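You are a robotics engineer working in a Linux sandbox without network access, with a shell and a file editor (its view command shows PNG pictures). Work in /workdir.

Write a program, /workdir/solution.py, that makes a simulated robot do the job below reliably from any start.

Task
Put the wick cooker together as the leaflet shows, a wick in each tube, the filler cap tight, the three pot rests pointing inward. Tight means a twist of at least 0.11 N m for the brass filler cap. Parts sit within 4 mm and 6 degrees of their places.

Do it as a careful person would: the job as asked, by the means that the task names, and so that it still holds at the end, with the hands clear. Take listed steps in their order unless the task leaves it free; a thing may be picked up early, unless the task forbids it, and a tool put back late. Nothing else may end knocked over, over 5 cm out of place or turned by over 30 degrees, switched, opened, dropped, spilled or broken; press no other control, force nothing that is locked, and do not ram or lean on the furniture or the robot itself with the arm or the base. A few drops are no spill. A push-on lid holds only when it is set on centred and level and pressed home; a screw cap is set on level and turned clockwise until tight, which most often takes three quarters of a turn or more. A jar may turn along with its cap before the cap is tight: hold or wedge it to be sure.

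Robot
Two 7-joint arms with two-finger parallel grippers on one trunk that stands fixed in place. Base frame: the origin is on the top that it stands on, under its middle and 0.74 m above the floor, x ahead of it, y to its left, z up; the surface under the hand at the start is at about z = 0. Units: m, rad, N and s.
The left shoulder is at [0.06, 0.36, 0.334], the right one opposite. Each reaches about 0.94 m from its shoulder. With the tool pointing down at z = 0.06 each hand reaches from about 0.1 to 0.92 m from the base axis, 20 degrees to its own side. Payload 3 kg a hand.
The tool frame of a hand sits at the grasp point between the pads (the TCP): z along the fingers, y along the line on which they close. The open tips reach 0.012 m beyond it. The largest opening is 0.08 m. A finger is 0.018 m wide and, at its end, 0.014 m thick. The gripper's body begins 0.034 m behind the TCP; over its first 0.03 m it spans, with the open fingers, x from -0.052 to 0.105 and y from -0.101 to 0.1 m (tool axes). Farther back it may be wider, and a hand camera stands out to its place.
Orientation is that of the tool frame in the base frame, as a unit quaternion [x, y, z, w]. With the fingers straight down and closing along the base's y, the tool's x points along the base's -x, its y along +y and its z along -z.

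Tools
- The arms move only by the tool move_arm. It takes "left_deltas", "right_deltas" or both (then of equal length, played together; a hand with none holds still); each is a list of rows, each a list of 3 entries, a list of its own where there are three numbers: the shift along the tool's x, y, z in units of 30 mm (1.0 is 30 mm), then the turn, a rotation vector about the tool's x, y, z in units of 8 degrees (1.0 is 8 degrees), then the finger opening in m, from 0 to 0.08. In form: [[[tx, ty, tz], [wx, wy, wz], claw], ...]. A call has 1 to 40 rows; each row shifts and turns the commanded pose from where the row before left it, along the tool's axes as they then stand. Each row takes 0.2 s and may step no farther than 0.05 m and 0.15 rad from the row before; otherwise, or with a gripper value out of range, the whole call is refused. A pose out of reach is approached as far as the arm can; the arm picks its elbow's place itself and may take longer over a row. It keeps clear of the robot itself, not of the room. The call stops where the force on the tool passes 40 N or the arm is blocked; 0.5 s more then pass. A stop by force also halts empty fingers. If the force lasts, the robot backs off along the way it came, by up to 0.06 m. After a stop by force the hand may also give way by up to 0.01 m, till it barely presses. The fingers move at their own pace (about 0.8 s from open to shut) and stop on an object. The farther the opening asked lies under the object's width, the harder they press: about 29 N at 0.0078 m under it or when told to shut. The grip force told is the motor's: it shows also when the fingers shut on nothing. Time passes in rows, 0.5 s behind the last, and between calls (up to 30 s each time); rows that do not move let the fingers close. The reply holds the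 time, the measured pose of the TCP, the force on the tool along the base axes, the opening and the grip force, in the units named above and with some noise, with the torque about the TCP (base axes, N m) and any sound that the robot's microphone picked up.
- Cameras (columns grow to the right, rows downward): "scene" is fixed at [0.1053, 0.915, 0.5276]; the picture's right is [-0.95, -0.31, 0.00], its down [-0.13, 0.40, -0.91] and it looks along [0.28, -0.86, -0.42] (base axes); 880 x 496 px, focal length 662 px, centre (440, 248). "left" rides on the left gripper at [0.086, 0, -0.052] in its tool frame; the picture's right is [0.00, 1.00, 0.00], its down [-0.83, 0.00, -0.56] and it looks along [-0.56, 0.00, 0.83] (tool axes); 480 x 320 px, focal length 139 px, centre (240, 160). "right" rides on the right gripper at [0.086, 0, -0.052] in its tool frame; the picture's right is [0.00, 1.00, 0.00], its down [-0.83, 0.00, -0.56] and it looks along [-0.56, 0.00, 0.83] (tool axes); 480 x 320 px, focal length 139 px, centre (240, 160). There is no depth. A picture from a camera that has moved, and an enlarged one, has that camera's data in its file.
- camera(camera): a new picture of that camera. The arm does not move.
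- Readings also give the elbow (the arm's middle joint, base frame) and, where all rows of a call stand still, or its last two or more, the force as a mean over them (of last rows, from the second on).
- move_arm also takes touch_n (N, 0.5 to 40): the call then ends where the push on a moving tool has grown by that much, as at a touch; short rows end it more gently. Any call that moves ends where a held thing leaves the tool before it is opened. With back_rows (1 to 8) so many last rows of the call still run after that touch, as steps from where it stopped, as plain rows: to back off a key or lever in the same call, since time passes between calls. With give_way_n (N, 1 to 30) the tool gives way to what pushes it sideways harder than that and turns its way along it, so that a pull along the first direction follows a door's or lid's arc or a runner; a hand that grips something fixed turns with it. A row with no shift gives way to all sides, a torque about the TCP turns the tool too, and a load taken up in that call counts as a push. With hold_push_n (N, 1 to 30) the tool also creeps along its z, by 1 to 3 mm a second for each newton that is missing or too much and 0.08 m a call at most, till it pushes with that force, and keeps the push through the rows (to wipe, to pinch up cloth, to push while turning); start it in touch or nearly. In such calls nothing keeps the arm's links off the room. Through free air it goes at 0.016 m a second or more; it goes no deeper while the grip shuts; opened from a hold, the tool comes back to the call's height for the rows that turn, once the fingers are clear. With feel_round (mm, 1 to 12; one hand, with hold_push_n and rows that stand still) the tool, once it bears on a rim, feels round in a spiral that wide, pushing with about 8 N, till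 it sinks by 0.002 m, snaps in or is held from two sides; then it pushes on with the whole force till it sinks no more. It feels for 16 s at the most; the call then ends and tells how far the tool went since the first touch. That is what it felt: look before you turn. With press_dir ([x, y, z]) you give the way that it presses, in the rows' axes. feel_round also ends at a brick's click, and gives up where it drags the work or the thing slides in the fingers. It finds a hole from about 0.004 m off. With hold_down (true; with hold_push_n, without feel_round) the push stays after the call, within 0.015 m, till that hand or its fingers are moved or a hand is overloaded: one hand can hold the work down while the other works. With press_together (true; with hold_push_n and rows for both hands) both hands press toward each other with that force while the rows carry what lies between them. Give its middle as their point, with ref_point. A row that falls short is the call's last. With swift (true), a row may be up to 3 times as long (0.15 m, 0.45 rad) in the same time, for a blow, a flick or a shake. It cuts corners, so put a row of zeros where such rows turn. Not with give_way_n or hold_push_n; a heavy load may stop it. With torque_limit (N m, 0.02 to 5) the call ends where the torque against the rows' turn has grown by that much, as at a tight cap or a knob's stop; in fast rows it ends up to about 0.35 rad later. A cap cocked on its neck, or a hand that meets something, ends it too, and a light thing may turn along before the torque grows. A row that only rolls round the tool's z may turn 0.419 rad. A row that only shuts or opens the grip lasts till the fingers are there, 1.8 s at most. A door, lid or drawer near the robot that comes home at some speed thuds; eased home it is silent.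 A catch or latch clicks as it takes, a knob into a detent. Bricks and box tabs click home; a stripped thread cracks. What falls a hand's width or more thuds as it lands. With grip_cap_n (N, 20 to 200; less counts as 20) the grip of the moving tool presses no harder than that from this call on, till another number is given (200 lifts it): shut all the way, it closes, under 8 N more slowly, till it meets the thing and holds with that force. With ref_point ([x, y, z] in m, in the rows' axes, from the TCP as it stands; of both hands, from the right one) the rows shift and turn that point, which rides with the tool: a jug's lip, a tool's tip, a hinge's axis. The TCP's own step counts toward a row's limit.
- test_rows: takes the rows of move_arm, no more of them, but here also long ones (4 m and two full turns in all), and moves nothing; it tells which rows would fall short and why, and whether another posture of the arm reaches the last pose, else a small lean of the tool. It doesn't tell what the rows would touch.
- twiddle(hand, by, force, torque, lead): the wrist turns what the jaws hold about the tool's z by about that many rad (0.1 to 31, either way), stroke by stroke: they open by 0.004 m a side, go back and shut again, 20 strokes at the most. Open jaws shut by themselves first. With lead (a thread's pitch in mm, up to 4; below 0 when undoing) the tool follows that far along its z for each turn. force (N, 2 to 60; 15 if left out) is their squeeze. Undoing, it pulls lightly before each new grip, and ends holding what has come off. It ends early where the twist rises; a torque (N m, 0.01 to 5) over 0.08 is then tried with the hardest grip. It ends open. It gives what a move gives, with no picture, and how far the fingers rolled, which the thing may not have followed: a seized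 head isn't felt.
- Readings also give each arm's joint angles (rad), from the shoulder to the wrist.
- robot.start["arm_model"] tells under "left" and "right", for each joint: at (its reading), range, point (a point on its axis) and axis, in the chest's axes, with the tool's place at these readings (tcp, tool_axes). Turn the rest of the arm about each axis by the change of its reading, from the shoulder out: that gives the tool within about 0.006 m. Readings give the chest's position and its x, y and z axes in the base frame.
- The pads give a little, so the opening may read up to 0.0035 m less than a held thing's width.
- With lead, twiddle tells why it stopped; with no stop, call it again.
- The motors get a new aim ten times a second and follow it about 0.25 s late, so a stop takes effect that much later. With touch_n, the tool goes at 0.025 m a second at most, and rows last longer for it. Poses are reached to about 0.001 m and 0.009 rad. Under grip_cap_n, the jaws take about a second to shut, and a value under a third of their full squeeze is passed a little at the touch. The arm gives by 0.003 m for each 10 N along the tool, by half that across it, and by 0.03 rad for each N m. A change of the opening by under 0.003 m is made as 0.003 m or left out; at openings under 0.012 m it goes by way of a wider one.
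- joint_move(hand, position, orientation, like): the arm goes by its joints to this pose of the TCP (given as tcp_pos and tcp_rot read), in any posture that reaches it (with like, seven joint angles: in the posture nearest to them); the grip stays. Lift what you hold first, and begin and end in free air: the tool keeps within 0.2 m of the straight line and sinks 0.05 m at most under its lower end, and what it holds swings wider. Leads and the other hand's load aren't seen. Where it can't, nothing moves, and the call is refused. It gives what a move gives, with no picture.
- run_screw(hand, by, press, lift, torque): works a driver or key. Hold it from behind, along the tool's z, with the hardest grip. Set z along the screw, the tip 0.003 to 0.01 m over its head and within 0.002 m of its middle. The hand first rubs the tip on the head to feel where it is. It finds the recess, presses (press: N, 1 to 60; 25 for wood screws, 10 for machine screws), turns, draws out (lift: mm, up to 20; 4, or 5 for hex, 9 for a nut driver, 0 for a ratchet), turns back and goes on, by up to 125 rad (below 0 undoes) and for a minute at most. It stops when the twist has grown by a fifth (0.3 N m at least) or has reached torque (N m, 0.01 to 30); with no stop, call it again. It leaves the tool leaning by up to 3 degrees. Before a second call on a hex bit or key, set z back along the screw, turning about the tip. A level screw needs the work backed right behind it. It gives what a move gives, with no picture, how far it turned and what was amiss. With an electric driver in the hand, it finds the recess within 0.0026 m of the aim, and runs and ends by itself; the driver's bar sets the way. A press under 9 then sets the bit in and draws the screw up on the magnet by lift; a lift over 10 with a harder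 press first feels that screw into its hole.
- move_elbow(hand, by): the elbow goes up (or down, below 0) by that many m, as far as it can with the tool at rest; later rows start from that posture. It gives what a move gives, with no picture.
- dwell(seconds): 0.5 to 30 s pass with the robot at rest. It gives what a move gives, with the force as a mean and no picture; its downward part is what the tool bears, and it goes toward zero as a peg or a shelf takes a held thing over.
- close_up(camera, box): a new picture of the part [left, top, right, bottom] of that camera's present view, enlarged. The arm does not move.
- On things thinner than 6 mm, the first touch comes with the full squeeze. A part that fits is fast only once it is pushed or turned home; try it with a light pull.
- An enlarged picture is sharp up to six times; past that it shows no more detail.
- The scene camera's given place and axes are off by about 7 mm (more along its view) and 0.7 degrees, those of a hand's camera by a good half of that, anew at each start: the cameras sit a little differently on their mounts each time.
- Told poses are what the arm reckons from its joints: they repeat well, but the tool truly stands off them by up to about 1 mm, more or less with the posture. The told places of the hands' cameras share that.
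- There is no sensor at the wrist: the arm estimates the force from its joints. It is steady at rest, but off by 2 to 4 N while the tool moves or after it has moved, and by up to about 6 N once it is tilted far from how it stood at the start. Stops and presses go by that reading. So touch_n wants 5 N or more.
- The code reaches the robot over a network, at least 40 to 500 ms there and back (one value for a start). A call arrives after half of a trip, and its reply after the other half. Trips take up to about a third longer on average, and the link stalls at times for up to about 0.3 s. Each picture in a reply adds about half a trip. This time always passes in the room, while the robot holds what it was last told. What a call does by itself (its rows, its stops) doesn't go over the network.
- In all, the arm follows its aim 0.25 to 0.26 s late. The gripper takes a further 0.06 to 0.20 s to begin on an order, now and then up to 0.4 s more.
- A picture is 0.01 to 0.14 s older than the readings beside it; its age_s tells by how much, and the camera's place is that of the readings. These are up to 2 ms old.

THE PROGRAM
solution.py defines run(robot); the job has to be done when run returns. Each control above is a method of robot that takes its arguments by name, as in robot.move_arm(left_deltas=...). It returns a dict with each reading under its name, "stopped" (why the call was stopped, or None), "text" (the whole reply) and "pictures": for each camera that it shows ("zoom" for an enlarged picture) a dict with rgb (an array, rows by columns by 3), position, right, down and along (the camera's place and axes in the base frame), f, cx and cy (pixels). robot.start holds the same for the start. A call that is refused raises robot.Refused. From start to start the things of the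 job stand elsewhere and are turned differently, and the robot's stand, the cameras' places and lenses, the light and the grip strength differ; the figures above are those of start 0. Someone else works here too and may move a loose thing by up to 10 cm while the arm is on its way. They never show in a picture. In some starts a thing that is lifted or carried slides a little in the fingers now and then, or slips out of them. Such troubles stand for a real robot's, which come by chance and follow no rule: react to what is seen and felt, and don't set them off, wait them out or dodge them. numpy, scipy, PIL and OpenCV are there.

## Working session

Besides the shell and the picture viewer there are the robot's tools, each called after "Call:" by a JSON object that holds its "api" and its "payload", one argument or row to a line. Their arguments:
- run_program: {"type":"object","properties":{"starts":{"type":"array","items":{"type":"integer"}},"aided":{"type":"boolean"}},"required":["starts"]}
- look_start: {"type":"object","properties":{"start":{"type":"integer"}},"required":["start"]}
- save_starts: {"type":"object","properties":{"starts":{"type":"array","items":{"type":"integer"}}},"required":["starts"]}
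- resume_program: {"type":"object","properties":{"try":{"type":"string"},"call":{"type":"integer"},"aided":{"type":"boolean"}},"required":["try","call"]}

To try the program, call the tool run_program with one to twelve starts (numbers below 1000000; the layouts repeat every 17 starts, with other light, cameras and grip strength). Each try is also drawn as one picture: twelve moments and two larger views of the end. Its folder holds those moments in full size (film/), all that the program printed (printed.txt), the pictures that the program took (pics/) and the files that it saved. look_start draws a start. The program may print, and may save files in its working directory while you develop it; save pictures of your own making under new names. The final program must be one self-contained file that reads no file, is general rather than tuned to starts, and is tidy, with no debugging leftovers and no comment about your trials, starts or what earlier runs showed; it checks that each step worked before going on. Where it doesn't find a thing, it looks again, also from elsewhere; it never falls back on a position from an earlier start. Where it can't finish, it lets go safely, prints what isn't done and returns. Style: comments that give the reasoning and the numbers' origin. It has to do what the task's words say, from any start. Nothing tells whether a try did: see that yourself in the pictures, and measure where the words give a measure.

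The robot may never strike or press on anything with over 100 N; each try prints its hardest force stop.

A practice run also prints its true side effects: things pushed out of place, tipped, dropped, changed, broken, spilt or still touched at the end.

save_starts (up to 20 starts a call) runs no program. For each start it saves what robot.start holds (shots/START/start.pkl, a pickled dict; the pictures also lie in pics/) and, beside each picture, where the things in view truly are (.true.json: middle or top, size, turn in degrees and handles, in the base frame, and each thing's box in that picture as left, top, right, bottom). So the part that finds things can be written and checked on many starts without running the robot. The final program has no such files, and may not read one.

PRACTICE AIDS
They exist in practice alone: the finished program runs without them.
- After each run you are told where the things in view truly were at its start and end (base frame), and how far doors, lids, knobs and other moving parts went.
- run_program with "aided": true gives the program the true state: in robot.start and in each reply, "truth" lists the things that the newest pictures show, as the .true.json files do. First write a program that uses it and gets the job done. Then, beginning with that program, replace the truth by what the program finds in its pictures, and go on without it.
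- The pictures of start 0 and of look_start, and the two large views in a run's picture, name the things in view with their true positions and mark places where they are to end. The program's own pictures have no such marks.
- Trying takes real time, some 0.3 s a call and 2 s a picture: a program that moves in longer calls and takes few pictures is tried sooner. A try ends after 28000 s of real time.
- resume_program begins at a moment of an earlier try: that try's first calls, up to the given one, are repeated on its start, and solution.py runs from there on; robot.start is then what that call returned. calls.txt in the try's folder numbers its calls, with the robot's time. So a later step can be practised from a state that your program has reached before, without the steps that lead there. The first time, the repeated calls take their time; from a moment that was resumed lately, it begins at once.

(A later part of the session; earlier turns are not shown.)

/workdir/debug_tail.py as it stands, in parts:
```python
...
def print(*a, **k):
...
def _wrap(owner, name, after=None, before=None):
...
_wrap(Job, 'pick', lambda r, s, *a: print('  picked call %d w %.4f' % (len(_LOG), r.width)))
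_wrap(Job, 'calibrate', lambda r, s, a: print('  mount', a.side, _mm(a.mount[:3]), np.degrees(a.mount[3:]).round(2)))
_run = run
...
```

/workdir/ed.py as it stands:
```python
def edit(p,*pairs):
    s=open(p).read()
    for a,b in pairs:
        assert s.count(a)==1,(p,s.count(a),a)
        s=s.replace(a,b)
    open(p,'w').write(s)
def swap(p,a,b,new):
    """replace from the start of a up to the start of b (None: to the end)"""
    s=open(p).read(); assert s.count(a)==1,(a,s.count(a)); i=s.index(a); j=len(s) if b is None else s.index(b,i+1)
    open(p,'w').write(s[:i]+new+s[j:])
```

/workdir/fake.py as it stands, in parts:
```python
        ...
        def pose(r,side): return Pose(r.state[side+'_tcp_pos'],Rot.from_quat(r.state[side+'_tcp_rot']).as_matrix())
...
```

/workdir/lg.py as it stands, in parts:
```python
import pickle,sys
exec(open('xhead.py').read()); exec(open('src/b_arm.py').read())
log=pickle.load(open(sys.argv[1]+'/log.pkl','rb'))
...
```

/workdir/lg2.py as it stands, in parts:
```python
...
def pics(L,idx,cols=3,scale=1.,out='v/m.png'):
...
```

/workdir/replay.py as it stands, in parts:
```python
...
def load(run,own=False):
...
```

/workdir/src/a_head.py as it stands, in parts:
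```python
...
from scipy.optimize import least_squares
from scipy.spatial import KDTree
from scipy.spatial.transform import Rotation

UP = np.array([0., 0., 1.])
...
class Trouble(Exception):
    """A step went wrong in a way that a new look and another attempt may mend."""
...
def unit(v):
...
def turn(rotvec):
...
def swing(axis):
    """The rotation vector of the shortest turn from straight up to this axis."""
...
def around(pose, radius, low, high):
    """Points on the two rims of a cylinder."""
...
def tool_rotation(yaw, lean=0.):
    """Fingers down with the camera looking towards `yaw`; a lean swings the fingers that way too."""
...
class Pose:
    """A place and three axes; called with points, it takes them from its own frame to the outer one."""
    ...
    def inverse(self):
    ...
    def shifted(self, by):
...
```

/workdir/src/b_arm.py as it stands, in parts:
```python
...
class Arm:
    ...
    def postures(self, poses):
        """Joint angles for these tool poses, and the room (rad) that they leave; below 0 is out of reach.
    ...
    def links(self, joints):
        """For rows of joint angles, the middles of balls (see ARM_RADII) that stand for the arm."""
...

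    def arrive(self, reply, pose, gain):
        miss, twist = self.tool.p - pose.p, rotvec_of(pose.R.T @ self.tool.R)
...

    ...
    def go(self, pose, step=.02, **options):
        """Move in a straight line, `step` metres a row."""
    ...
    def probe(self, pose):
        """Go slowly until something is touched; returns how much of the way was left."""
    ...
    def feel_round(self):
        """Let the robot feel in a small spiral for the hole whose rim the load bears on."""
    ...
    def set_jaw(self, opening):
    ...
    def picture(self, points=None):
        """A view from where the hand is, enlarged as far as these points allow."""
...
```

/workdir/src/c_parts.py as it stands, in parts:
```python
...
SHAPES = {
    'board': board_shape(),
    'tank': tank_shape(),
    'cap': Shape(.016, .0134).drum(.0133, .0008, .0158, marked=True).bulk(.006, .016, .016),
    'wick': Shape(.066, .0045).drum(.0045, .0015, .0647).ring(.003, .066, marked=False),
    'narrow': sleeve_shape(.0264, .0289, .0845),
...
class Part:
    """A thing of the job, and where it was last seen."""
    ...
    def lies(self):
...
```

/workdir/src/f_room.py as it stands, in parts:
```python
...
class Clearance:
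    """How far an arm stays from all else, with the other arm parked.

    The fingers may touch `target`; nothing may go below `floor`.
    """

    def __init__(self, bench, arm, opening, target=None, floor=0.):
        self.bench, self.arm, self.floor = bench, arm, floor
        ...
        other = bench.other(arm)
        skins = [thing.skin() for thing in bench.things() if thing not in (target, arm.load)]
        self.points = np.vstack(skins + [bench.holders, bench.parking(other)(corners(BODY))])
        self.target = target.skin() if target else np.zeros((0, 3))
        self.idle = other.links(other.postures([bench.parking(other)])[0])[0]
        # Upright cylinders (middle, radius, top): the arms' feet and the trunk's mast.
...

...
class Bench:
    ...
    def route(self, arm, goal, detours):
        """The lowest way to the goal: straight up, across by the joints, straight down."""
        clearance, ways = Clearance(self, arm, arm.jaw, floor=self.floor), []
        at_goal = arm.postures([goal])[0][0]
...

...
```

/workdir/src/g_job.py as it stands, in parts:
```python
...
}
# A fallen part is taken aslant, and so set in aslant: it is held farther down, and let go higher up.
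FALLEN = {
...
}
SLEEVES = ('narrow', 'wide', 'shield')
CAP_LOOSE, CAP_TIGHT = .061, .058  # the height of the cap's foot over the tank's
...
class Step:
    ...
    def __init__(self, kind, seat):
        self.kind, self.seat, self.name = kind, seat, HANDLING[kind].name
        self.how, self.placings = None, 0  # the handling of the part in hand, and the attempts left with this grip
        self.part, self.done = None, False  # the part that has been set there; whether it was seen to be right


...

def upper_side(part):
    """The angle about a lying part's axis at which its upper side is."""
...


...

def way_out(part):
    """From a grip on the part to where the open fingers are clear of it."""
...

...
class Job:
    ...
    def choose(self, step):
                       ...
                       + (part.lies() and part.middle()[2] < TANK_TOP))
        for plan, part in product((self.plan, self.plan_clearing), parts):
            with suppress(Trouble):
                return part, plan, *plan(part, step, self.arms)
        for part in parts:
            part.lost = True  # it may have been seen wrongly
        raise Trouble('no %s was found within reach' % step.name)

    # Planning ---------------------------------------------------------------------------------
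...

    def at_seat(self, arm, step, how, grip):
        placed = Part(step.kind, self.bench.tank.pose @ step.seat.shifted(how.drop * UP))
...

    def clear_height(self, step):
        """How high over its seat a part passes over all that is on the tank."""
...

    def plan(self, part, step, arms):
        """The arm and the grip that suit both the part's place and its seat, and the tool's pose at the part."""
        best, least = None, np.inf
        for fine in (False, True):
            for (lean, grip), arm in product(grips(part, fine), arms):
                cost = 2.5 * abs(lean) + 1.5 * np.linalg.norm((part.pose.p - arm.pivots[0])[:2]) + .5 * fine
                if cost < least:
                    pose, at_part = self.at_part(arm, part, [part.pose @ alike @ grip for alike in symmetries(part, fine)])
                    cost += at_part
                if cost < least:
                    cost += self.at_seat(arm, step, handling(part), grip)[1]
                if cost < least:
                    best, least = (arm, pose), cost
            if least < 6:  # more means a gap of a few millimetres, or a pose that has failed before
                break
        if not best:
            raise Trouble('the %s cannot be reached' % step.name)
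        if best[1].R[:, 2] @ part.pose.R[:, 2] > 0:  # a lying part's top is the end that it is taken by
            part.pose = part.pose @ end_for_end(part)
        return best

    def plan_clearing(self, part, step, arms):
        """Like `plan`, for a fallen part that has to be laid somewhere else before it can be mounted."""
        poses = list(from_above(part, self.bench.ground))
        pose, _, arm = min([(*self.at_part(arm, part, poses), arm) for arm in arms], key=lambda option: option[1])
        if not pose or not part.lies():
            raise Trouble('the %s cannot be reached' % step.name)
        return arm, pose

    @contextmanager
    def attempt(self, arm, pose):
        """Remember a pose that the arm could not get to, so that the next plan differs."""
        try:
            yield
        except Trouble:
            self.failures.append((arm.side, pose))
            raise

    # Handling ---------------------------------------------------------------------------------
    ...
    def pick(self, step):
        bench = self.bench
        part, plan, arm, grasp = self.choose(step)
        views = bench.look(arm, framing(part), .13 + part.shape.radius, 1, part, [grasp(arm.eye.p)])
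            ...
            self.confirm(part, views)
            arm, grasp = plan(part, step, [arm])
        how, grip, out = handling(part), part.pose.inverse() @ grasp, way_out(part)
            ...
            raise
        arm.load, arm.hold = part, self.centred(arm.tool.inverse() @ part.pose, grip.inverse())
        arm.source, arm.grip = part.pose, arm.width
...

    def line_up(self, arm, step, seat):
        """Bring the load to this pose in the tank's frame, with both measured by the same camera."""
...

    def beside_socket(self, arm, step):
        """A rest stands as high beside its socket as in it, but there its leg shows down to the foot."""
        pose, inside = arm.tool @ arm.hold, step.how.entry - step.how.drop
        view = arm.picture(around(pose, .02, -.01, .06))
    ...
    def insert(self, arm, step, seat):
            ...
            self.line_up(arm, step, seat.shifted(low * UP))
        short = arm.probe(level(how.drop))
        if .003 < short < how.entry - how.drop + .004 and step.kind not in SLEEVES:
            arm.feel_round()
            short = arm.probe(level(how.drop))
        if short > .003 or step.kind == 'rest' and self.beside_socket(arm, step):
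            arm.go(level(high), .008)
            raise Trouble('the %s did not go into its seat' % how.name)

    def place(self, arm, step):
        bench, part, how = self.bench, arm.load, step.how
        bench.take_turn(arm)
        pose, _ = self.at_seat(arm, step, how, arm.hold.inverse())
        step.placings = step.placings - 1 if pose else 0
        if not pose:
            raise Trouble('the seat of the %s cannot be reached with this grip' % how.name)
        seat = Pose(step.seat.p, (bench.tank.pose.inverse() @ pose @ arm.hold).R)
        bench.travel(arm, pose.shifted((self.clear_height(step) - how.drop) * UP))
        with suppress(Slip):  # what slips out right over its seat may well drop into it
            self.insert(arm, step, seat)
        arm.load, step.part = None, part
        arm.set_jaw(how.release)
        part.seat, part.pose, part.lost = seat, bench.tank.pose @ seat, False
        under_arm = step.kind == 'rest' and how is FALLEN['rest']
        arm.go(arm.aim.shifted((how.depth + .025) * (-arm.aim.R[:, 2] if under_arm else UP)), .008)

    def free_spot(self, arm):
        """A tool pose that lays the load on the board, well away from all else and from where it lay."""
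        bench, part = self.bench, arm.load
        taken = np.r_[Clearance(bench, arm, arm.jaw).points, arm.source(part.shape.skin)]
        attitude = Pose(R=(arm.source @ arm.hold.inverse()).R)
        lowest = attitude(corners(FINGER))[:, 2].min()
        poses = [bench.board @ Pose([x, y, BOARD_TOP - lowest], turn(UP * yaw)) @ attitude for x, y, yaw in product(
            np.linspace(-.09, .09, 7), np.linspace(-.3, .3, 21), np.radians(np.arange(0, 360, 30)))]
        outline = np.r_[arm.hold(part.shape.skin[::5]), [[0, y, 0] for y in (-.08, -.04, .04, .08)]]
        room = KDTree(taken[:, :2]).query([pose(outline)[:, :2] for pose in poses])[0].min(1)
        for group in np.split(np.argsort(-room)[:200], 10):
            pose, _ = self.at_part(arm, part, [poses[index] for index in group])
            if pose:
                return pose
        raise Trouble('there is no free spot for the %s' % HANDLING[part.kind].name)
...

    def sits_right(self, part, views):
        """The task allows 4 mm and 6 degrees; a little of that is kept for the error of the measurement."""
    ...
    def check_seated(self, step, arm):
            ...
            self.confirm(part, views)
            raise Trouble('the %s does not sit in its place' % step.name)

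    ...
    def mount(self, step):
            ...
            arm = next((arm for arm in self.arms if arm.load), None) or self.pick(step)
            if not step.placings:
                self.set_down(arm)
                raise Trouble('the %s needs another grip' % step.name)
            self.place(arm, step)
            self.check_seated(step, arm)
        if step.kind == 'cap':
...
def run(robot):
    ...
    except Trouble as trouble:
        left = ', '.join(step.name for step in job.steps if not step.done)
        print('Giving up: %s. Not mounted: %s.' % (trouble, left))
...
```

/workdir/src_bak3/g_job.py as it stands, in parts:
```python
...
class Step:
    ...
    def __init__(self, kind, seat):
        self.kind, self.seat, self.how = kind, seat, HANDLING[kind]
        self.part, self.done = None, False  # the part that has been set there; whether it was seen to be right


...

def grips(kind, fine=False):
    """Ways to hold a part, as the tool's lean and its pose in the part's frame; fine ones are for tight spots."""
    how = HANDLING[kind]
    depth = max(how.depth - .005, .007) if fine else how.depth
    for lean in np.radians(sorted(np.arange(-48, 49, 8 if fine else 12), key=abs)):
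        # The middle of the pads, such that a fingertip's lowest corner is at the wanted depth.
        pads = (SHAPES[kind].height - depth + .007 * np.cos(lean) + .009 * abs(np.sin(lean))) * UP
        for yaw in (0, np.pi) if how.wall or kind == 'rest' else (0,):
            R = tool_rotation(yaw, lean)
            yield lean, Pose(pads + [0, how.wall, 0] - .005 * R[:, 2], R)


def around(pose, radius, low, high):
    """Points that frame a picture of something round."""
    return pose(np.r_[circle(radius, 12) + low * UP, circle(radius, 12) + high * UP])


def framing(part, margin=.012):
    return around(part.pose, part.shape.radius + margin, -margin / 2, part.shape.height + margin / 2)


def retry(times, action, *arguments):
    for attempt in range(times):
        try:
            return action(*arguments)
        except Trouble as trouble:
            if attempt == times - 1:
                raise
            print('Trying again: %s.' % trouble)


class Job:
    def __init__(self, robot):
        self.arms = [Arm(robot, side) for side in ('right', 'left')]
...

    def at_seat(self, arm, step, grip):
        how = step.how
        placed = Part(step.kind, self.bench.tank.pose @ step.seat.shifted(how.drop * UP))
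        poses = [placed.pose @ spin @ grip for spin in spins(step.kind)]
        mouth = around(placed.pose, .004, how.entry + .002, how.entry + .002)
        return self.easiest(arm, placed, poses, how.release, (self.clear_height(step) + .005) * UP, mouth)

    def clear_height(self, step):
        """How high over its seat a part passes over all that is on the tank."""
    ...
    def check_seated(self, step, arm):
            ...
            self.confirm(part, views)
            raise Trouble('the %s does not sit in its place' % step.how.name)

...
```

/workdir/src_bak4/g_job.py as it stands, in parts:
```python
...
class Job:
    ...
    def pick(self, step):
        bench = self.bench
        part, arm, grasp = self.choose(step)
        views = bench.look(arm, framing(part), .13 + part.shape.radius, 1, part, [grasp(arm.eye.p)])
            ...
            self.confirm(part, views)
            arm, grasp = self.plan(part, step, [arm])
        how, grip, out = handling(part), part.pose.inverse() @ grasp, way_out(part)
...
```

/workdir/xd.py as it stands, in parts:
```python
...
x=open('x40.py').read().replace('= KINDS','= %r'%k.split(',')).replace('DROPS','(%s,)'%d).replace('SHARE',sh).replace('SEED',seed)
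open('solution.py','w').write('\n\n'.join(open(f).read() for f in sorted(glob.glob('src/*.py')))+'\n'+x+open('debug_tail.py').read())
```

```bash
cd /workdir && (python t40.py 036:28 545 > v/o1.txt 2>&1 &) ; cat runs/036_start*/debug.txt | grep measure_load | awk '{k=$4; s[k]=s[k]" "$7} END{for(k in s){n=split(s[k],a," "); asort(a); print k,n,a[1],a[2],a[int(n/4)+1],a[int(n/2)+1],a[n]}}' 2>/dev/null || cat runs/036_start*/debug.txt | grep measure_load | python -c "
import sys,collections,numpy as np
d=collections.defaultdict(list)
for l in sys.stdin: w=l.split(); d[w[3]].append(float(w[6]))
for k,v in d.items(): print(k,len(v),np.percentile(v,[0,10,25,50,100]).round(2))"; python lg2.py 036:28 582 592 rest | cut -c1-200; python lg2.py 036:28 617 624 rest | cut -c1-200;  python - <<'E'
import lg2,pickle
L=pickle.load(open('runs/036_start28/log.pkl','rb'))
idx=[i for i,(n,k,r) in enumerate(L) if isinstance(r,dict) and r.get('pictures') and (505<=i<=625)]
print(idx)
lg2.pics(L,[515,523,546,554,578,586,609,617,idx[-1]],3,.9)
E
```

```text
wick 37 0.84 0.91 0.97 0.99 1.00
narrow 6 0.85 0.89 0.89 0.94 0.99
cap 13 0.85 0.91 0.94 1.00 1.00
rest 37 0.79 0.82 0.91 0.96 1.00
spreader 6 0.85 0.88 0.88 0.95 0.97
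shield 6 0.81 0.83 0.83 0.89 0.91
wide 8 0.55 0.84 0.85 0.90 1.00
582 close_up [('n pot rest', [0.43, -0.026, 0.127], 2, -22.0), ('n pot rest', [0.358, 0.064, 0.127], 2, 98.0), ('n pot rest', [0.476, 0.228, 0.012], 90, -126.0)]
583 move_ r 1 {} [0.4695 0.2124 0.0484] z [-0.002 -0.002 -1.   ] F [1.2, -1.4, 1.5] w 0.028 
584 move_ r 9 {'touch_n': 6.0} [0.4701 0.2129 0.0207] z [-0.    -0.002 -1.   ] F [0.2, -1.5, 1.9] w 0.0282 stopped in row 9 (right hand): the force on the tool changed
585 move_ r 1 {} [0.4701 0.2129 0.0207] z [-0.    -0.002 -1.   ] F [0.2, -1.4, 1.4] w 0.0282 
586 close_up [('n pot rest', [0.43, -0.026, 0.127], 2, -22.0), ('n pot rest', [0.358, 0.064, 0.127], 2, 98.0), ('n pot rest', [0.476, 0.228, 0.012], 90, -126.0)]
587 move_ r 1 {} [0.4701 0.2129 0.0206] z [-0.002 -0.002 -1.   ] F [0.2, -1.2, 1.2] w 0.011 
588 move_ r 8 {} [0.47   0.2127 0.0614] z [-0.002 -0.002 -1.   ] F [-0.6, -1.6, 1.0] w 0.011 
589 move_ r 9 {} [0.4702 0.2127 0.1906] z [-0.003 -0.004 -1.   ] F [0.7, -3.2, 0.0] w 0.011 
590 joint r 0 {} [0.2964 0.3165 0.1899] z [ 0.006 -0.001 -1.   ] F [0.1, -2.2, -0.4] w 0.011 
591 move_ r 26 {'touch_n': 10.0} [0.2965 0.3167 0.1127] z [ 0.004 -0.003 -1.   ] F [1.6, -0.1, 0.3] w 0.0 stopped in row 17 (right hand): the held thing left the tool
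592 move_ r 1 {} [0.2962 0.3167 0.1301] z [ 0.004 -0.003 -1.   ] F [-0.4, -1.2, 0.7] w 0.0 
617 close_up [('n pot rest', [0.43, -0.026, 0.127], 2, -22.0), ('n pot rest', [0.358, 0.064, 0.127], 2, 98.0), ('n pot rest', [0.296, 0.299, 0.011], 90, 70.0)]
618 move_ r 1 {} [0.2911 0.3196 0.0215] z [ 0. -0. -1.] F [-0.2, -1.1, 3.6] w 0.011 
619 move_ r 7 {} [0.2903 0.3193 0.061 ] z [ 0. -0. -1.] F [-0.6, -2.0, -0.5] w 0.011 
620 move_ r 9 {} [0.2904 0.3195 0.19  ] z [ 0. -0. -1.] F [0.1, -1.2, -0.5] w 0.011 
621 joint r 0 {} [0.447  0.2582 0.1905] z [ 0.003  0.003 -1.   ] F [0.5, -1.8, -0.3] w 0.011 
622 move_ r 27 {'touch_n': 10.0} [0.4466 0.2584 0.1196] z [ 0.003  0.003 -1.   ] F [1.2, -2.0, 1.7] w 0.0 stopped in row 16 (right hand): the held thing left the tool
623 move_ r 1 {} [0.4471 0.2584 0.1301] z [ 0.003  0.003 -1.   ] F [1.6, -2.1, 0.1] w 0.0 
624 joint r 0 {} [0.5241 0.0767 0.5335] z [ 0.003  0.001 -1.   ] F [0.5, -1.9, -0.5] w 0.0 
[506, 508, 510, 515, 519, 523, 535, 538, 540, 546, 550, 554, 568, 571, 573, 578, 582, 586, 598, 601, 604, 609, 613, 617]
```

View /workdir/v/m.png

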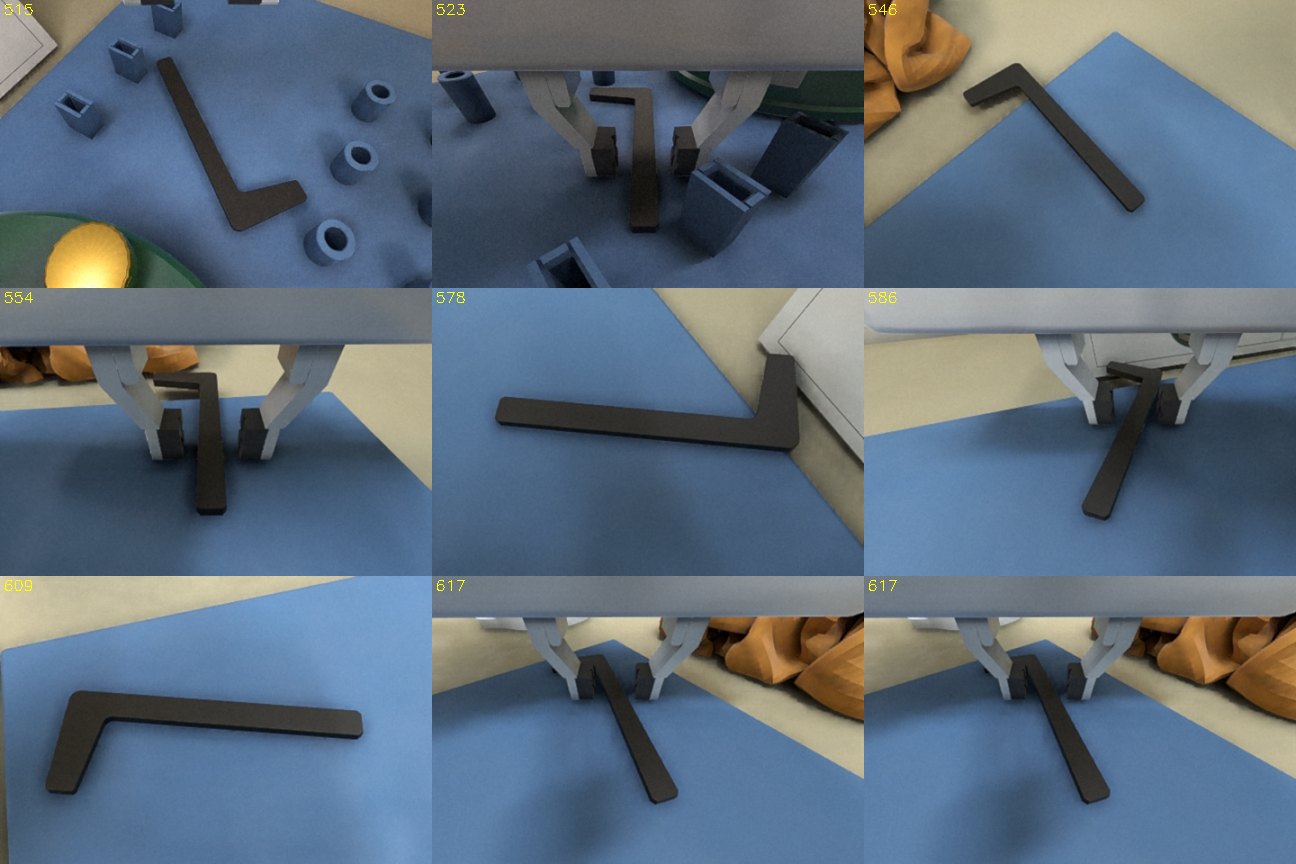

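```bash
cd /workdir && while pgrep -f t40.py >/dev/null; do sleep 5; done; cat v/o1.txt; cat > t44.py <<'E'
import t24,t41,numpy as np,time
G=t24.lib(); np.set_printoptions(precision=3)
j,r=t41.job(G,'036:28',545); b=j.bench; part=j.loose('rest')[0]; Part=G['Part']; UP=G['UP']
print(part.middle(),part.pose.R[:,2],b.tank.pose.p)
for step in j.steps[-3:]: print(b.tank.pose(step.seat.p))
step=j.steps[-1]
for arm in j.arms:
    print(arm.side,[(round(np.degrees(lean)),round(float(j.at_part(arm,part,[part.pose@g])[1]),1),round(float(j.at_seat(arm,step,G['handling'](part),g)[1]),1)) for lean,g in G['grips'](part)])
    how=G['handling'](part); placed=Part('rest',b.tank.pose@step.seat.shifted(how.drop*UP))
    poses=[placed.pose@g for l,g in G['grips'](part)]; J,room=arm.postures(poses); C=G['Clearance'](b,arm,how.release,placed)
    print(room.round(2),(1000*C.gaps(J)).round().astype(int).T.tolist(),(1000*C.far_gaps(J)).round())
print(np.array([p.R[:,2] for p in poses])[:2])
E
python t44.py
```

```text
saved 545
done
[0.419 0.341 0.011] [0.105 0.995 0.   ] [ 0.368 -0.001  0.008]
[ 0.447 -0.032  0.063]
[0.356 0.083 0.063]
[ 0.301 -0.054  0.063]
right [(44, inf, inf), (-44, inf, inf), (52, inf, inf), (-52, inf, inf), (60, inf, inf), (-60, inf, inf), (68, inf, inf), (-68, inf, inf), (76, inf, inf), (-76, inf, inf)]
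[-0.05  0.55  0.02  0.61  0.09  0.66  0.15  0.61  0.2   0.56] [[6, 6, 6, 6, 6, 6, 6, 6, 6, 6], [6, 6, 5, 5, -3, -3, -9, -9, -12, -12]] [ 17.  17.   6.   6.  -3.  -3.  -9.  -9. -12. -12.]
left [(44, 3.0, inf), (-44, inf, inf), (52, 2.6, inf), (-52, inf, inf), (60, 2.5, inf), (-60, 4.0, inf), (68, 2.4, inf), (-68, 3.2, inf), (76, 2.3, inf), (-76, 2.9, inf)]
[-0.06 -0.06 -0.32 -0.32 -0.56 -0.56 -0.79 -0.79 -0.99 -1.4 ] [[6, 6, 6, 6, 6, 6, 6, 6, 6, 6], [6, 6, 5, 5, 5, 5, 4, 4, 2, 2]] [ 7.  7. 11. 11. 10. 10.  9.  9. 11. 61.]
[[ 0.431 -0.545 -0.719]
 [ 0.431 -0.545 -0.719]]
```

```bash
cd /workdir && rm -rf src_bak5 && cp -r src src_bak5 && python - <<'E'
from ed import edit,swap
g='src/g_job.py'
swap(g,"# A fallen part is taken aslant","SLEEVES =",'''FALLEN = {  # a rest that lies flat is taken by its edges
    'wick': HANDLING['wick']._replace(opening=.018),
    'narrow': HANDLING['narrow'],
    'rest': HANDLING['rest']._replace(width=.012, opening=.028, release=.018),
}
''')
edit(g,("""        self.kind, self.seat, self.name = kind, seat, HANDLING[kind].name
        self.how, self.placings = None, 0  # the handling of the part in hand, and the attempts left with this grip
""","""        self.kind, self.seat, self.how = kind, seat, HANDLING[kind]
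        self.chances = 0  # how many more attempts the present grip on a part gets
"""))
swap(g,"def upper_side(part):","def way_out(",'''def grips(kind, fine=False):
    """Ways to hold a standing part, as the tool's lean and its pose in the part's frame; fine ones are for tight spots."""
    how = HANDLING[kind]
    depth = max(how.depth - .005, .007) if fine else how.depth
    leans = np.radians(sorted(np.arange(-48, 49, 8 if fine else 12), key=abs))
    for lean, yaw in product(leans, (0, np.pi) if how.wall or kind == 'rest' else (0,)):
        # The middle of the pads, such that a fingertip's lowest corner is at the wanted depth.
        R = tool_rotation(yaw, lean)
        pads = (SHAPES[kind].height - depth + .007 * np.cos(lean) + .009 * abs(np.sin(lean))) * UP + [0, how.wall, 0]
        yield lean, Pose(pads - .005 * R[:, 2], R)


def across(part, lean, skew, ground):
    """Tool poses across a lying part, with the camera on the side of its foot and its top left free."""
    for end, depth in product((1,) if part.kind == 'rest' else (1, -1), np.arange(.036, .059, .004)):
        axis = end * part.pose.R[:, 2]
        R = tool_rotation(np.arctan2(axis[1], axis[0]) + skew, np.arcsin(axis[2]) + lean)
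        pads = part.middle() + (part.shape.height / 2 - depth) * axis
        tool = Pose(pads - .004 * R[:, 2], R)
        yield tool.shifted(max(ground(pads) + .0005 - tool(corners(FINGER))[:, 2].min(), 0) * UP)


def centred(part, tool, width):
    """The part's pose in the tool's frame, once the pads have moved it to their middle and set it square."""
    hold, grip = tool.inverse() @ part.pose, part.pose.inverse() @ tool
    side = unit(grip.R[:, 1] * ([1, 1, 0] if part.kind != 'rest' else [1, 0, 0] if width > .008 else [0, 1, 0]))
    anchor = grip.p - side * (grip.p @ side - np.copysign(HANDLING[part.kind].wall, grip.p @ side))
    sine = np.cross(hold.R @ side, [0, 1, 0])
    R = turn(unit(sine) * np.arcsin(np.linalg.norm(sine))) @ hold.R
    return Pose(hold(anchor) * [1, 0, 1] - R @ anchor, R)


''')
swap(g,"        for plan, part in product((self.plan, self.plan_clearing)","        for part in parts:\n            part.lost",'''        for part in parts:
            with suppress(Trouble):
                return part, *self.plan(part, step, self.arms)
''')
swap(g,"    def at_seat(self","    def clear_height(",'''    def at_seat(self, arm, step, grip):
        how = step.how
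        placed = Part(step.kind, self.bench.tank.pose @ step.seat.shifted(how.drop * UP))
        poses = [placed.pose @ spin @ grip for spin in spins(step.kind)]
        mouth = around(placed.pose, .004, *2 * [how.entry - how.drop + .002])
        return self.easiest(arm, placed, poses, how.release, (self.clear_height(step) + .005) * UP, mouth)

''')
swap(g,"    def plan(self","    @contextmanager",'''    def plan(self, part, step, arms):
        """The arm and the grip that suit both the part's place and its seat, and the tool's pose at the part."""
        best = (self.plan_fallen if part.lies() else self.plan_standing)(part, step, arms)
        if not best:
            raise Trouble('the %s cannot be reached' % step.how.name)
        return best

    def plan_standing(self, part, step, arms):
        best, least = None, np.inf
        for fine in (False, True):
            for (lean, grip), arm in product(grips(part.kind, fine), arms):
                cost = 2.5 * abs(lean) + 1.5 * np.linalg.norm((part.pose.p - arm.pivots[0])[:2]) + .5 * fine
                if cost < least:
                    pose, at_part = self.at_part(arm, part, [part.pose @ spin @ grip for spin in spins(part.kind, fine)])
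                    cost += at_part
                if cost < least:
                    cost += self.at_seat(arm, step, grip)[1]
                if cost < least:
                    best, least = (arm, pose), cost
            if least < 6:  # more means a gap of a few millimetres, or a pose that has failed before
                break
        return best

    def plan_fallen(self, part, step, arms):
        """One hand lifts a fallen part and the other mounts it. Closing pads turn a part that lies askew to them."""
        best, least = None, np.inf
        for arm in arms:
            at_seat = min(self.at_seat(self.bench.other(arm), step, grip)[1] for lean, grip in grips(part.kind) if not lean)
            for lean, skew in product((0, .35), (0, .28, -.28)):
                pose, cost = self.at_part(arm, part, list(across(part, lean, skew, self.bench.ground)))
                cost += at_seat + 8 * lean + 5 * abs(skew)
                if cost < least:
                    best, least = (arm, pose), cost
        if best and best[1].R[:, 0] @ part.pose.R[:, 2] > 0:  # both ends are alike: call the free one the top
            part.pose = part.pose @ Pose(part.shape.height * UP, turn([np.pi, 0, 0]))
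        return best

''')
edit(g,("part, plan, arm, grasp = self.choose(step)","part, arm, grasp = self.choose(step)"),
("arm, grasp = plan(part, step, [arm])","arm, grasp = self.plan(part, step, [arm])"),
("'no %s was found within reach' % step.name","'no %s was found within reach' % step.how.name"),
("place' % step.name","place' % step.how.name"),("grip' % step.name","grip' % step.how.name"),("step.name for step","step.how.name for step"))
swap(g,"        arm.load, arm.hold = part, self.centred","    def line_up(",'''        arm.take(part, centred(part, arm.tool, arm.width), part.pose)
        step.chances = 2
        arm.go(arm.aim.shifted(.04 * UP), .008)
        return arm

    def hand_over(self, giver, step):
        """Let the other hand take a fallen part by its top, as if it stood."""
        bench, part, how = self.bench, giver.load, step.how
        taker, tank = bench.other(giver), bench.tank.pose.p
        bench.take_turn(giver)
        taker.set_jaw(how.opening)
        # The hands meet at a right angle, beside the tank so that nothing could fall into it.
        spot = [.42, tank[1] + np.copysign(.18, giver.tool.p[1] - tank[1]), .26]
        bench.travel(giver, Pose(spot, tool_rotation(np.copysign(np.pi / 2, taker.pivots[0][1]), np.pi / 4)))
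        part.pose = giver.tool @ giver.hold
        views = [giver.picture(framing(part, .02))]
        fit = Fit(part, views, [.002, .0005, .002, .05, .15, .03], giver.tool).search()
        if fit.support < SEEN:
            raise Trouble('the %s cannot be made out in the fingers' % how.name)
        giver.hold, part.pose = giver.tool.inverse() @ fit.pose(), fit.pose()

        def cost(grip):
            away = (part.pose @ grip).R[:, 0] @ giver.tool.R[:, 2]  # how far the taker's camera points away from the giver
            return self.at_seat(taker, step, grip)[1] - 3 * away if away > -.5 else np.inf

        grip = min((spin @ grip for lean, grip in grips(part.kind) if not lean for spin in spins(part.kind)), key=cost)
        if cost(grip) == np.inf:
            raise Trouble('the other hand could not mount the %s' % how.name)
        out = .05 * part.pose.R[:, 2]
        bench.travel(taker, (part.pose @ grip).shifted(out))
        try:
            views = [giver.picture(framing(part)), taker.picture(framing(part))]
            part.pose = Fit(part, views, [.002] * 3 + [.02] * 3).search().pose()
            taker.go((part.pose @ grip).shifted(out))
            if taker.probe(part.pose @ grip) > .003 or abs(taker.set_jaw(0) - how.width) > .0016:
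                raise Trouble('the other hand did not get hold of the %s' % how.name)
        except Trouble:
            taker.set_jaw(how.opening)
            taker.go(taker.aim.shifted(out))
            raise
        lay = giver.source(part.shape.height / 2 * UP)
        stands = Pose([*lay[:2], bench.ground(lay)], turn(-swing(part.pose.R[:, 2])) @ part.pose.R)
        giver.load = None
        taker.take(part, centred(part, taker.tool, taker.width), stands)
        step.chances = 2
        giver.set_jaw(FALLEN[part.kind].opening)
        giver.go(giver.aim.shifted(-.08 * giver.aim.R[:, 2]))
        return taker

    def measure_load(self, arm):
        """See how the part now sits in the fingers. It can slide down or swing there, but it hardly moves sideways."""
        part, jaws = arm.load, arm.tool.R[:, 1]
        level, down = unit(np.cross(jaws, UP)), -HANDLING[part.kind].depth * UP
        frame = Pose(arm.tool.p, np.c_[level, jaws, np.cross(level, jaws)])
        slack = np.array([.0003, .0003, .003, .015, .06, .02])
        part.pose = held = arm.tool @ arm.hold
        if part.kind == 'rest':
            spots = [np.array([end - way, end + way]) for end, way in rest_ends(part, arm.tool(arm.eye.p))]
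        else:  # the far end of a wick tells most about its swing
            spots = [framing(part, .008)] + [around(held, .02, -.01, .02)] * (part.kind == 'wick')
        views, best = [arm.picture(np.r_[points, points + down]) for points in spots], None
        for share in np.linspace(0, .85, 5):
            slid = Part(part.kind, held.shifted(share * down))
            if part.kind == 'rest':
                slid.pose = rest_by_ends(slid, views, slack, frame)
            others = [thing for thing in self.bench.things() if thing is not part]
            fit = Fit(slid, views, slack * ([0, 1, 0, 1, 0, 1] if part.kind == 'rest' else 1), frame, others).search(.003)
            if not best or fit.support > best.support + .03:
                best = fit
            if best.support > .93:
                break
        if best.support < SEEN:
            raise Trouble('the %s cannot be made out in the fingers' % HANDLING[part.kind].name)
        arm.hold = arm.tool.inverse() @ best.pose()

''')
swap(g,"        short = arm.probe(level(how.drop))\n        if .003","    def sits_right(",'''        short = arm.probe(level(how.drop))
        # A wick or a rest that stops this near to the bottom of its hole has only slid in the fingers.
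        play = how.depth if step.kind in ('wick', 'rest') else .003
        if play < short < how.entry + play and step.kind not in SLEEVES:  # on the hole's rim
            arm.feel_round()
            short = arm.probe(level(how.drop))
        if short > play or step.kind == 'rest' and self.beside_socket(arm, step, short):
            arm.go(level(high), .008)
            raise Trouble('the %s did not go into its seat' % how.name)

    def place(self, arm, step):
        bench, part, how = self.bench, arm.load, step.how
        bench.take_turn(arm)
        pose, _ = self.at_seat(arm, step, arm.hold.inverse())
        if not pose:
            raise Trouble('the seat of the %s cannot be reached with this grip' % how.name)
        seat = Pose(step.seat.p, (bench.tank.pose.inverse() @ pose @ arm.hold).R)
        bench.travel(arm, pose.shifted((self.clear_height(step) - how.drop) * UP))
        with suppress(Slip):  # what slips out right over its seat may well drop into it
            self.insert(arm, step, seat)
        arm.load, step.part = None, part
        arm.set_jaw(how.release)
        part.seat, part.pose, part.lost = seat, bench.tank.pose @ seat, False
        arm.go(arm.aim.shifted((how.depth + .025) * UP), .008)

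    def set_down(self, arm):
        """Put the load back where it came from."""
        part, source = arm.load, Part(arm.load.kind, arm.source)
        home = source.pose @ arm.hold.inverse()
        self.bench.take_turn(arm)
        self.bench.travel(arm, home.shifted(.05 * UP))
        if arm.probe(home) > .02 and not source.lies():  # on the rim of its holder
            arm.feel_round()
            arm.probe(arm.aim.shifted((home.p - arm.aim.p) * UP))
        arm.load, part.pose, part.lost = None, arm.tool @ arm.hold, True
        arm.set_jaw(handling(source).release)
        arm.go(arm.aim.shifted(.05 * UP), .008)

''')
edit(g,("    def beside_socket(self, arm, step):","    def beside_socket(self, arm, step, short):"),
("pose, inside = arm.tool @ arm.hold, step.how.entry - step.how.drop","pose, inside = (arm.tool @ arm.hold).shifted(-short * UP), step.how.entry - step.how.drop"),
("""            if not step.placings:
                self.set_down(arm)
""","""            step.chances -= 1
            if step.chances < 0:
                self.set_down(arm)
"""),
("""            self.place(arm, step)
            self.check_seated""","""            if Part(step.kind, arm.source).lies():
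                arm = self.hand_over(arm, step)
            self.place(arm, step)
            self.check_seated"""))
edit('src/b_arm.py',("    def arrive(self",'''    def take(self, part, hold, source):
        self.load, self.hold, self.source, self.grip = part, hold, source, self.width

    def arrive(self'''))
f='src/f_room.py'
edit(f,('''    """How far an arm stays from all else, with the other arm parked.

    The fingers may touch `target`; nothing may go below `floor`.
    """

    def __init__(self, bench, arm, opening, target=None, floor=0.):''','''    """How far an arm stays from all else.

    The fingers may touch `target`; nothing may go below `floor`. The other arm is taken to be parked by
    then, unless this is about a move that begins `now`.
    """

    def __init__(self, bench, arm, opening, target=None, floor=0., now=False):'''),
("""        skins = [thing.skin() for thing in bench.things() if thing not in (target, arm.load)]
        self.points = np.vstack(skins + [bench.holders, bench.parking(other)(corners(BODY))])
""","""        idle = other.joints[None] if now else other.postures([bench.parking(other)])[0]
        skins = [thing.skin() for thing in bench.things() if thing not in (target, arm.load)]
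        self.points = np.vstack(skins + [bench.holders, other.poses(idle)[0](corners(BODY))])
"""),
("other.links(other.postures([bench.parking(other)])[0])[0]","other.links(idle)[0]"),
("Clearance(self, arm, arm.jaw, floor=self.floor), []","Clearance(self, arm, arm.jaw, floor=self.floor, now=True), []"))
edit('src/a_head.py',("from scipy.spatial import KDTree\n",""))
edit('debug_tail.py',("_wrap(Job, 'calibrate'","_wrap(Job, 'hand_over', lambda r, s, *a: print('  handed over call %d w %.4f' % (len(_LOG), r.width)))\n_wrap(Job, 'calibrate'"))
E
cat > t45.py <<'E'
"""dry runs with fallen parts"""
import sys,fake,numpy as np
def tweak(G,board,parts):
    rng=np.random.default_rng(s); Pose,turn,UP=G['Pose'],G['turn'],G['UP']
    Job=G['Job']; ready=Job.get_ready
    def r2(j):
        ready(j); j.steps=[st for st in j.steps if st.kind!='cap']
    Job.get_ready=r2
    ch=Job.choose
    def c2(j,step):
        L=j.loose(step.kind)
        if step.kind in G['FALLEN'] and len(L)==1 and not L[0].lies():
            p=L[0]; at=board([rng.uniform(-.02,.03),rng.uniform(-.3,-.2),.008+p.shape.flat]) if p.kind!='narrow' else p.pose.p*[1,1,0]+(.008+p.shape.flat)*UP
            p.pose=Pose(at,turn(UP*rng.uniform(0,6.3))@turn([rng.choice([-1,1])*np.pi/2,0,0]))@Pose(-p.shape.height/2*UP)
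        return ch(j,step)
    Job.choose=c2
    ho=Job.hand_over
    def h2(j,giver,step):
        giver.robot.w=step.how.width; r=ho(j,giver,step); print('  handover',step.kind,giver.side,giver.joints.round(1),r.joints.round(1)); return r
    Job.hand_over=h2
for s in map(int,sys.argv[1:]): fake.dry(s,tweak=tweak)
E
export OMP_NUM_THREADS=1 OPENBLAS_NUM_THREADS=1; (python t45.py 0 1 2 > v/o1.txt 2>&1 & python t45.py 11 12 15 > v/o2.txt 2>&1; wait); cat v/o1.txt v/o2.txt | uniq -c | cut -c1-200
```

```text
      1   handover wick left [ 0.8 -0.1 -0.   2.4  1.2  0.6 -1.7] [ 0.2 -0.3 -0.   2.7  1.4  1.1 -2.4]
      1 Trying again: no narrow sleeve was found within reach.
      1 Trying again: a part slipped out of the right hand.
      1 The cooker is put together.
      1 0 wi:l0 wi:l12 wi:l0 wi:l12 wi:l0 wi:l70 na:r12 wi:r0 sh:l0 sp:l0 re:r0 re:r0 re:r90 re:l0 calls 281 pics 141 46s
      1 Trying again: no wick was found within reach.
      1   handover narrow right [ 0.9  0.   0.   2.3  1.2  0.5 -1.6] [ 0.  -0.3 -0.   2.7  1.3  1.2 -2.4]
      1 Trying again: a part slipped out of the right hand.
      1 The cooker is put together.
      1 1 wi:l0 wi:l12 wi:l0 wi:l0 wi:l0 wi:l12 na:r70 wi:l24 sh:l0 sp:l0 re:r0 re:r0 re:r90 re:r0 calls 280 pics 141 44s
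      1 /workdir/fake.py:73: RuntimeWarning: invalid value encountered in arcsin
      1   out.append('%s:%s%.0f'%(step.kind[:2],arm.side[0],abs(np.degrees(np.arcsin(R[2,0]))))); return arm
      1   handover wick left [ 0.9  0.1  0.   2.2  1.1  0.5 -1.6] [ 0.  -0.4 -0.   2.7  0.9  1.1 -2.1]
      1   handover narrow right [ 0.9 -0.  -0.   2.3  1.2  0.5 -1.7] [ 0.3 -0.4 -0.   2.7  1.   0.9 -2. ]
      1 Trying again: a part slipped out of the right hand.
      1 The cooker is put together.
      1 2 wi:l0 wi:l0 wi:l0 wi:l0 wi:l0 wi:l90 na:rnan wi:l0 sh:l0 sp:l12 re:r0 re:r0 re:r90 re:l0 calls 285 pics 143 45s
      1 Trying again: no wick was found within reach.
      1 Traceback (most recent call last):
      1   File "/workdir/t45.py", line 21, in <module>
      1     for s in map(int,sys.argv[1:]): fake.dry(s,tweak=tweak)
      1                                     ~~~~~~~~^^^^^^^^^^^^^^^
      1   File "/workdir/fake.py", line 79, in dry
      1     t0=time.time(); G['run'](robot); print(s,' '.join(out),'calls',robot.n,'pics',robot.pics,'%.0fs'%(time.time()-t0),flush=True)
      1                     ~~~~~~~~^^^^^^^
      1   File "src", line 1764, in run
      1   File "src", line 1243, in retry
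      1   File "src", line 1745, in mount
      1   File "/workdir/fake.py", line 72, in p2
      1     arm=pick(j,step); R=arm.hold.inverse().R
      1   File "src", line 1500, in pick
      1   File "/workdir/t45.py", line 15, in c2
      1     return ch(j,step)
      1   File "src", line 1385, in choose
      1   File "src", line 1356, in scan
      1   File "src", line 1360, in find_fallen
      1 AttributeError: 'tuple' object has no attribute 'views'
```

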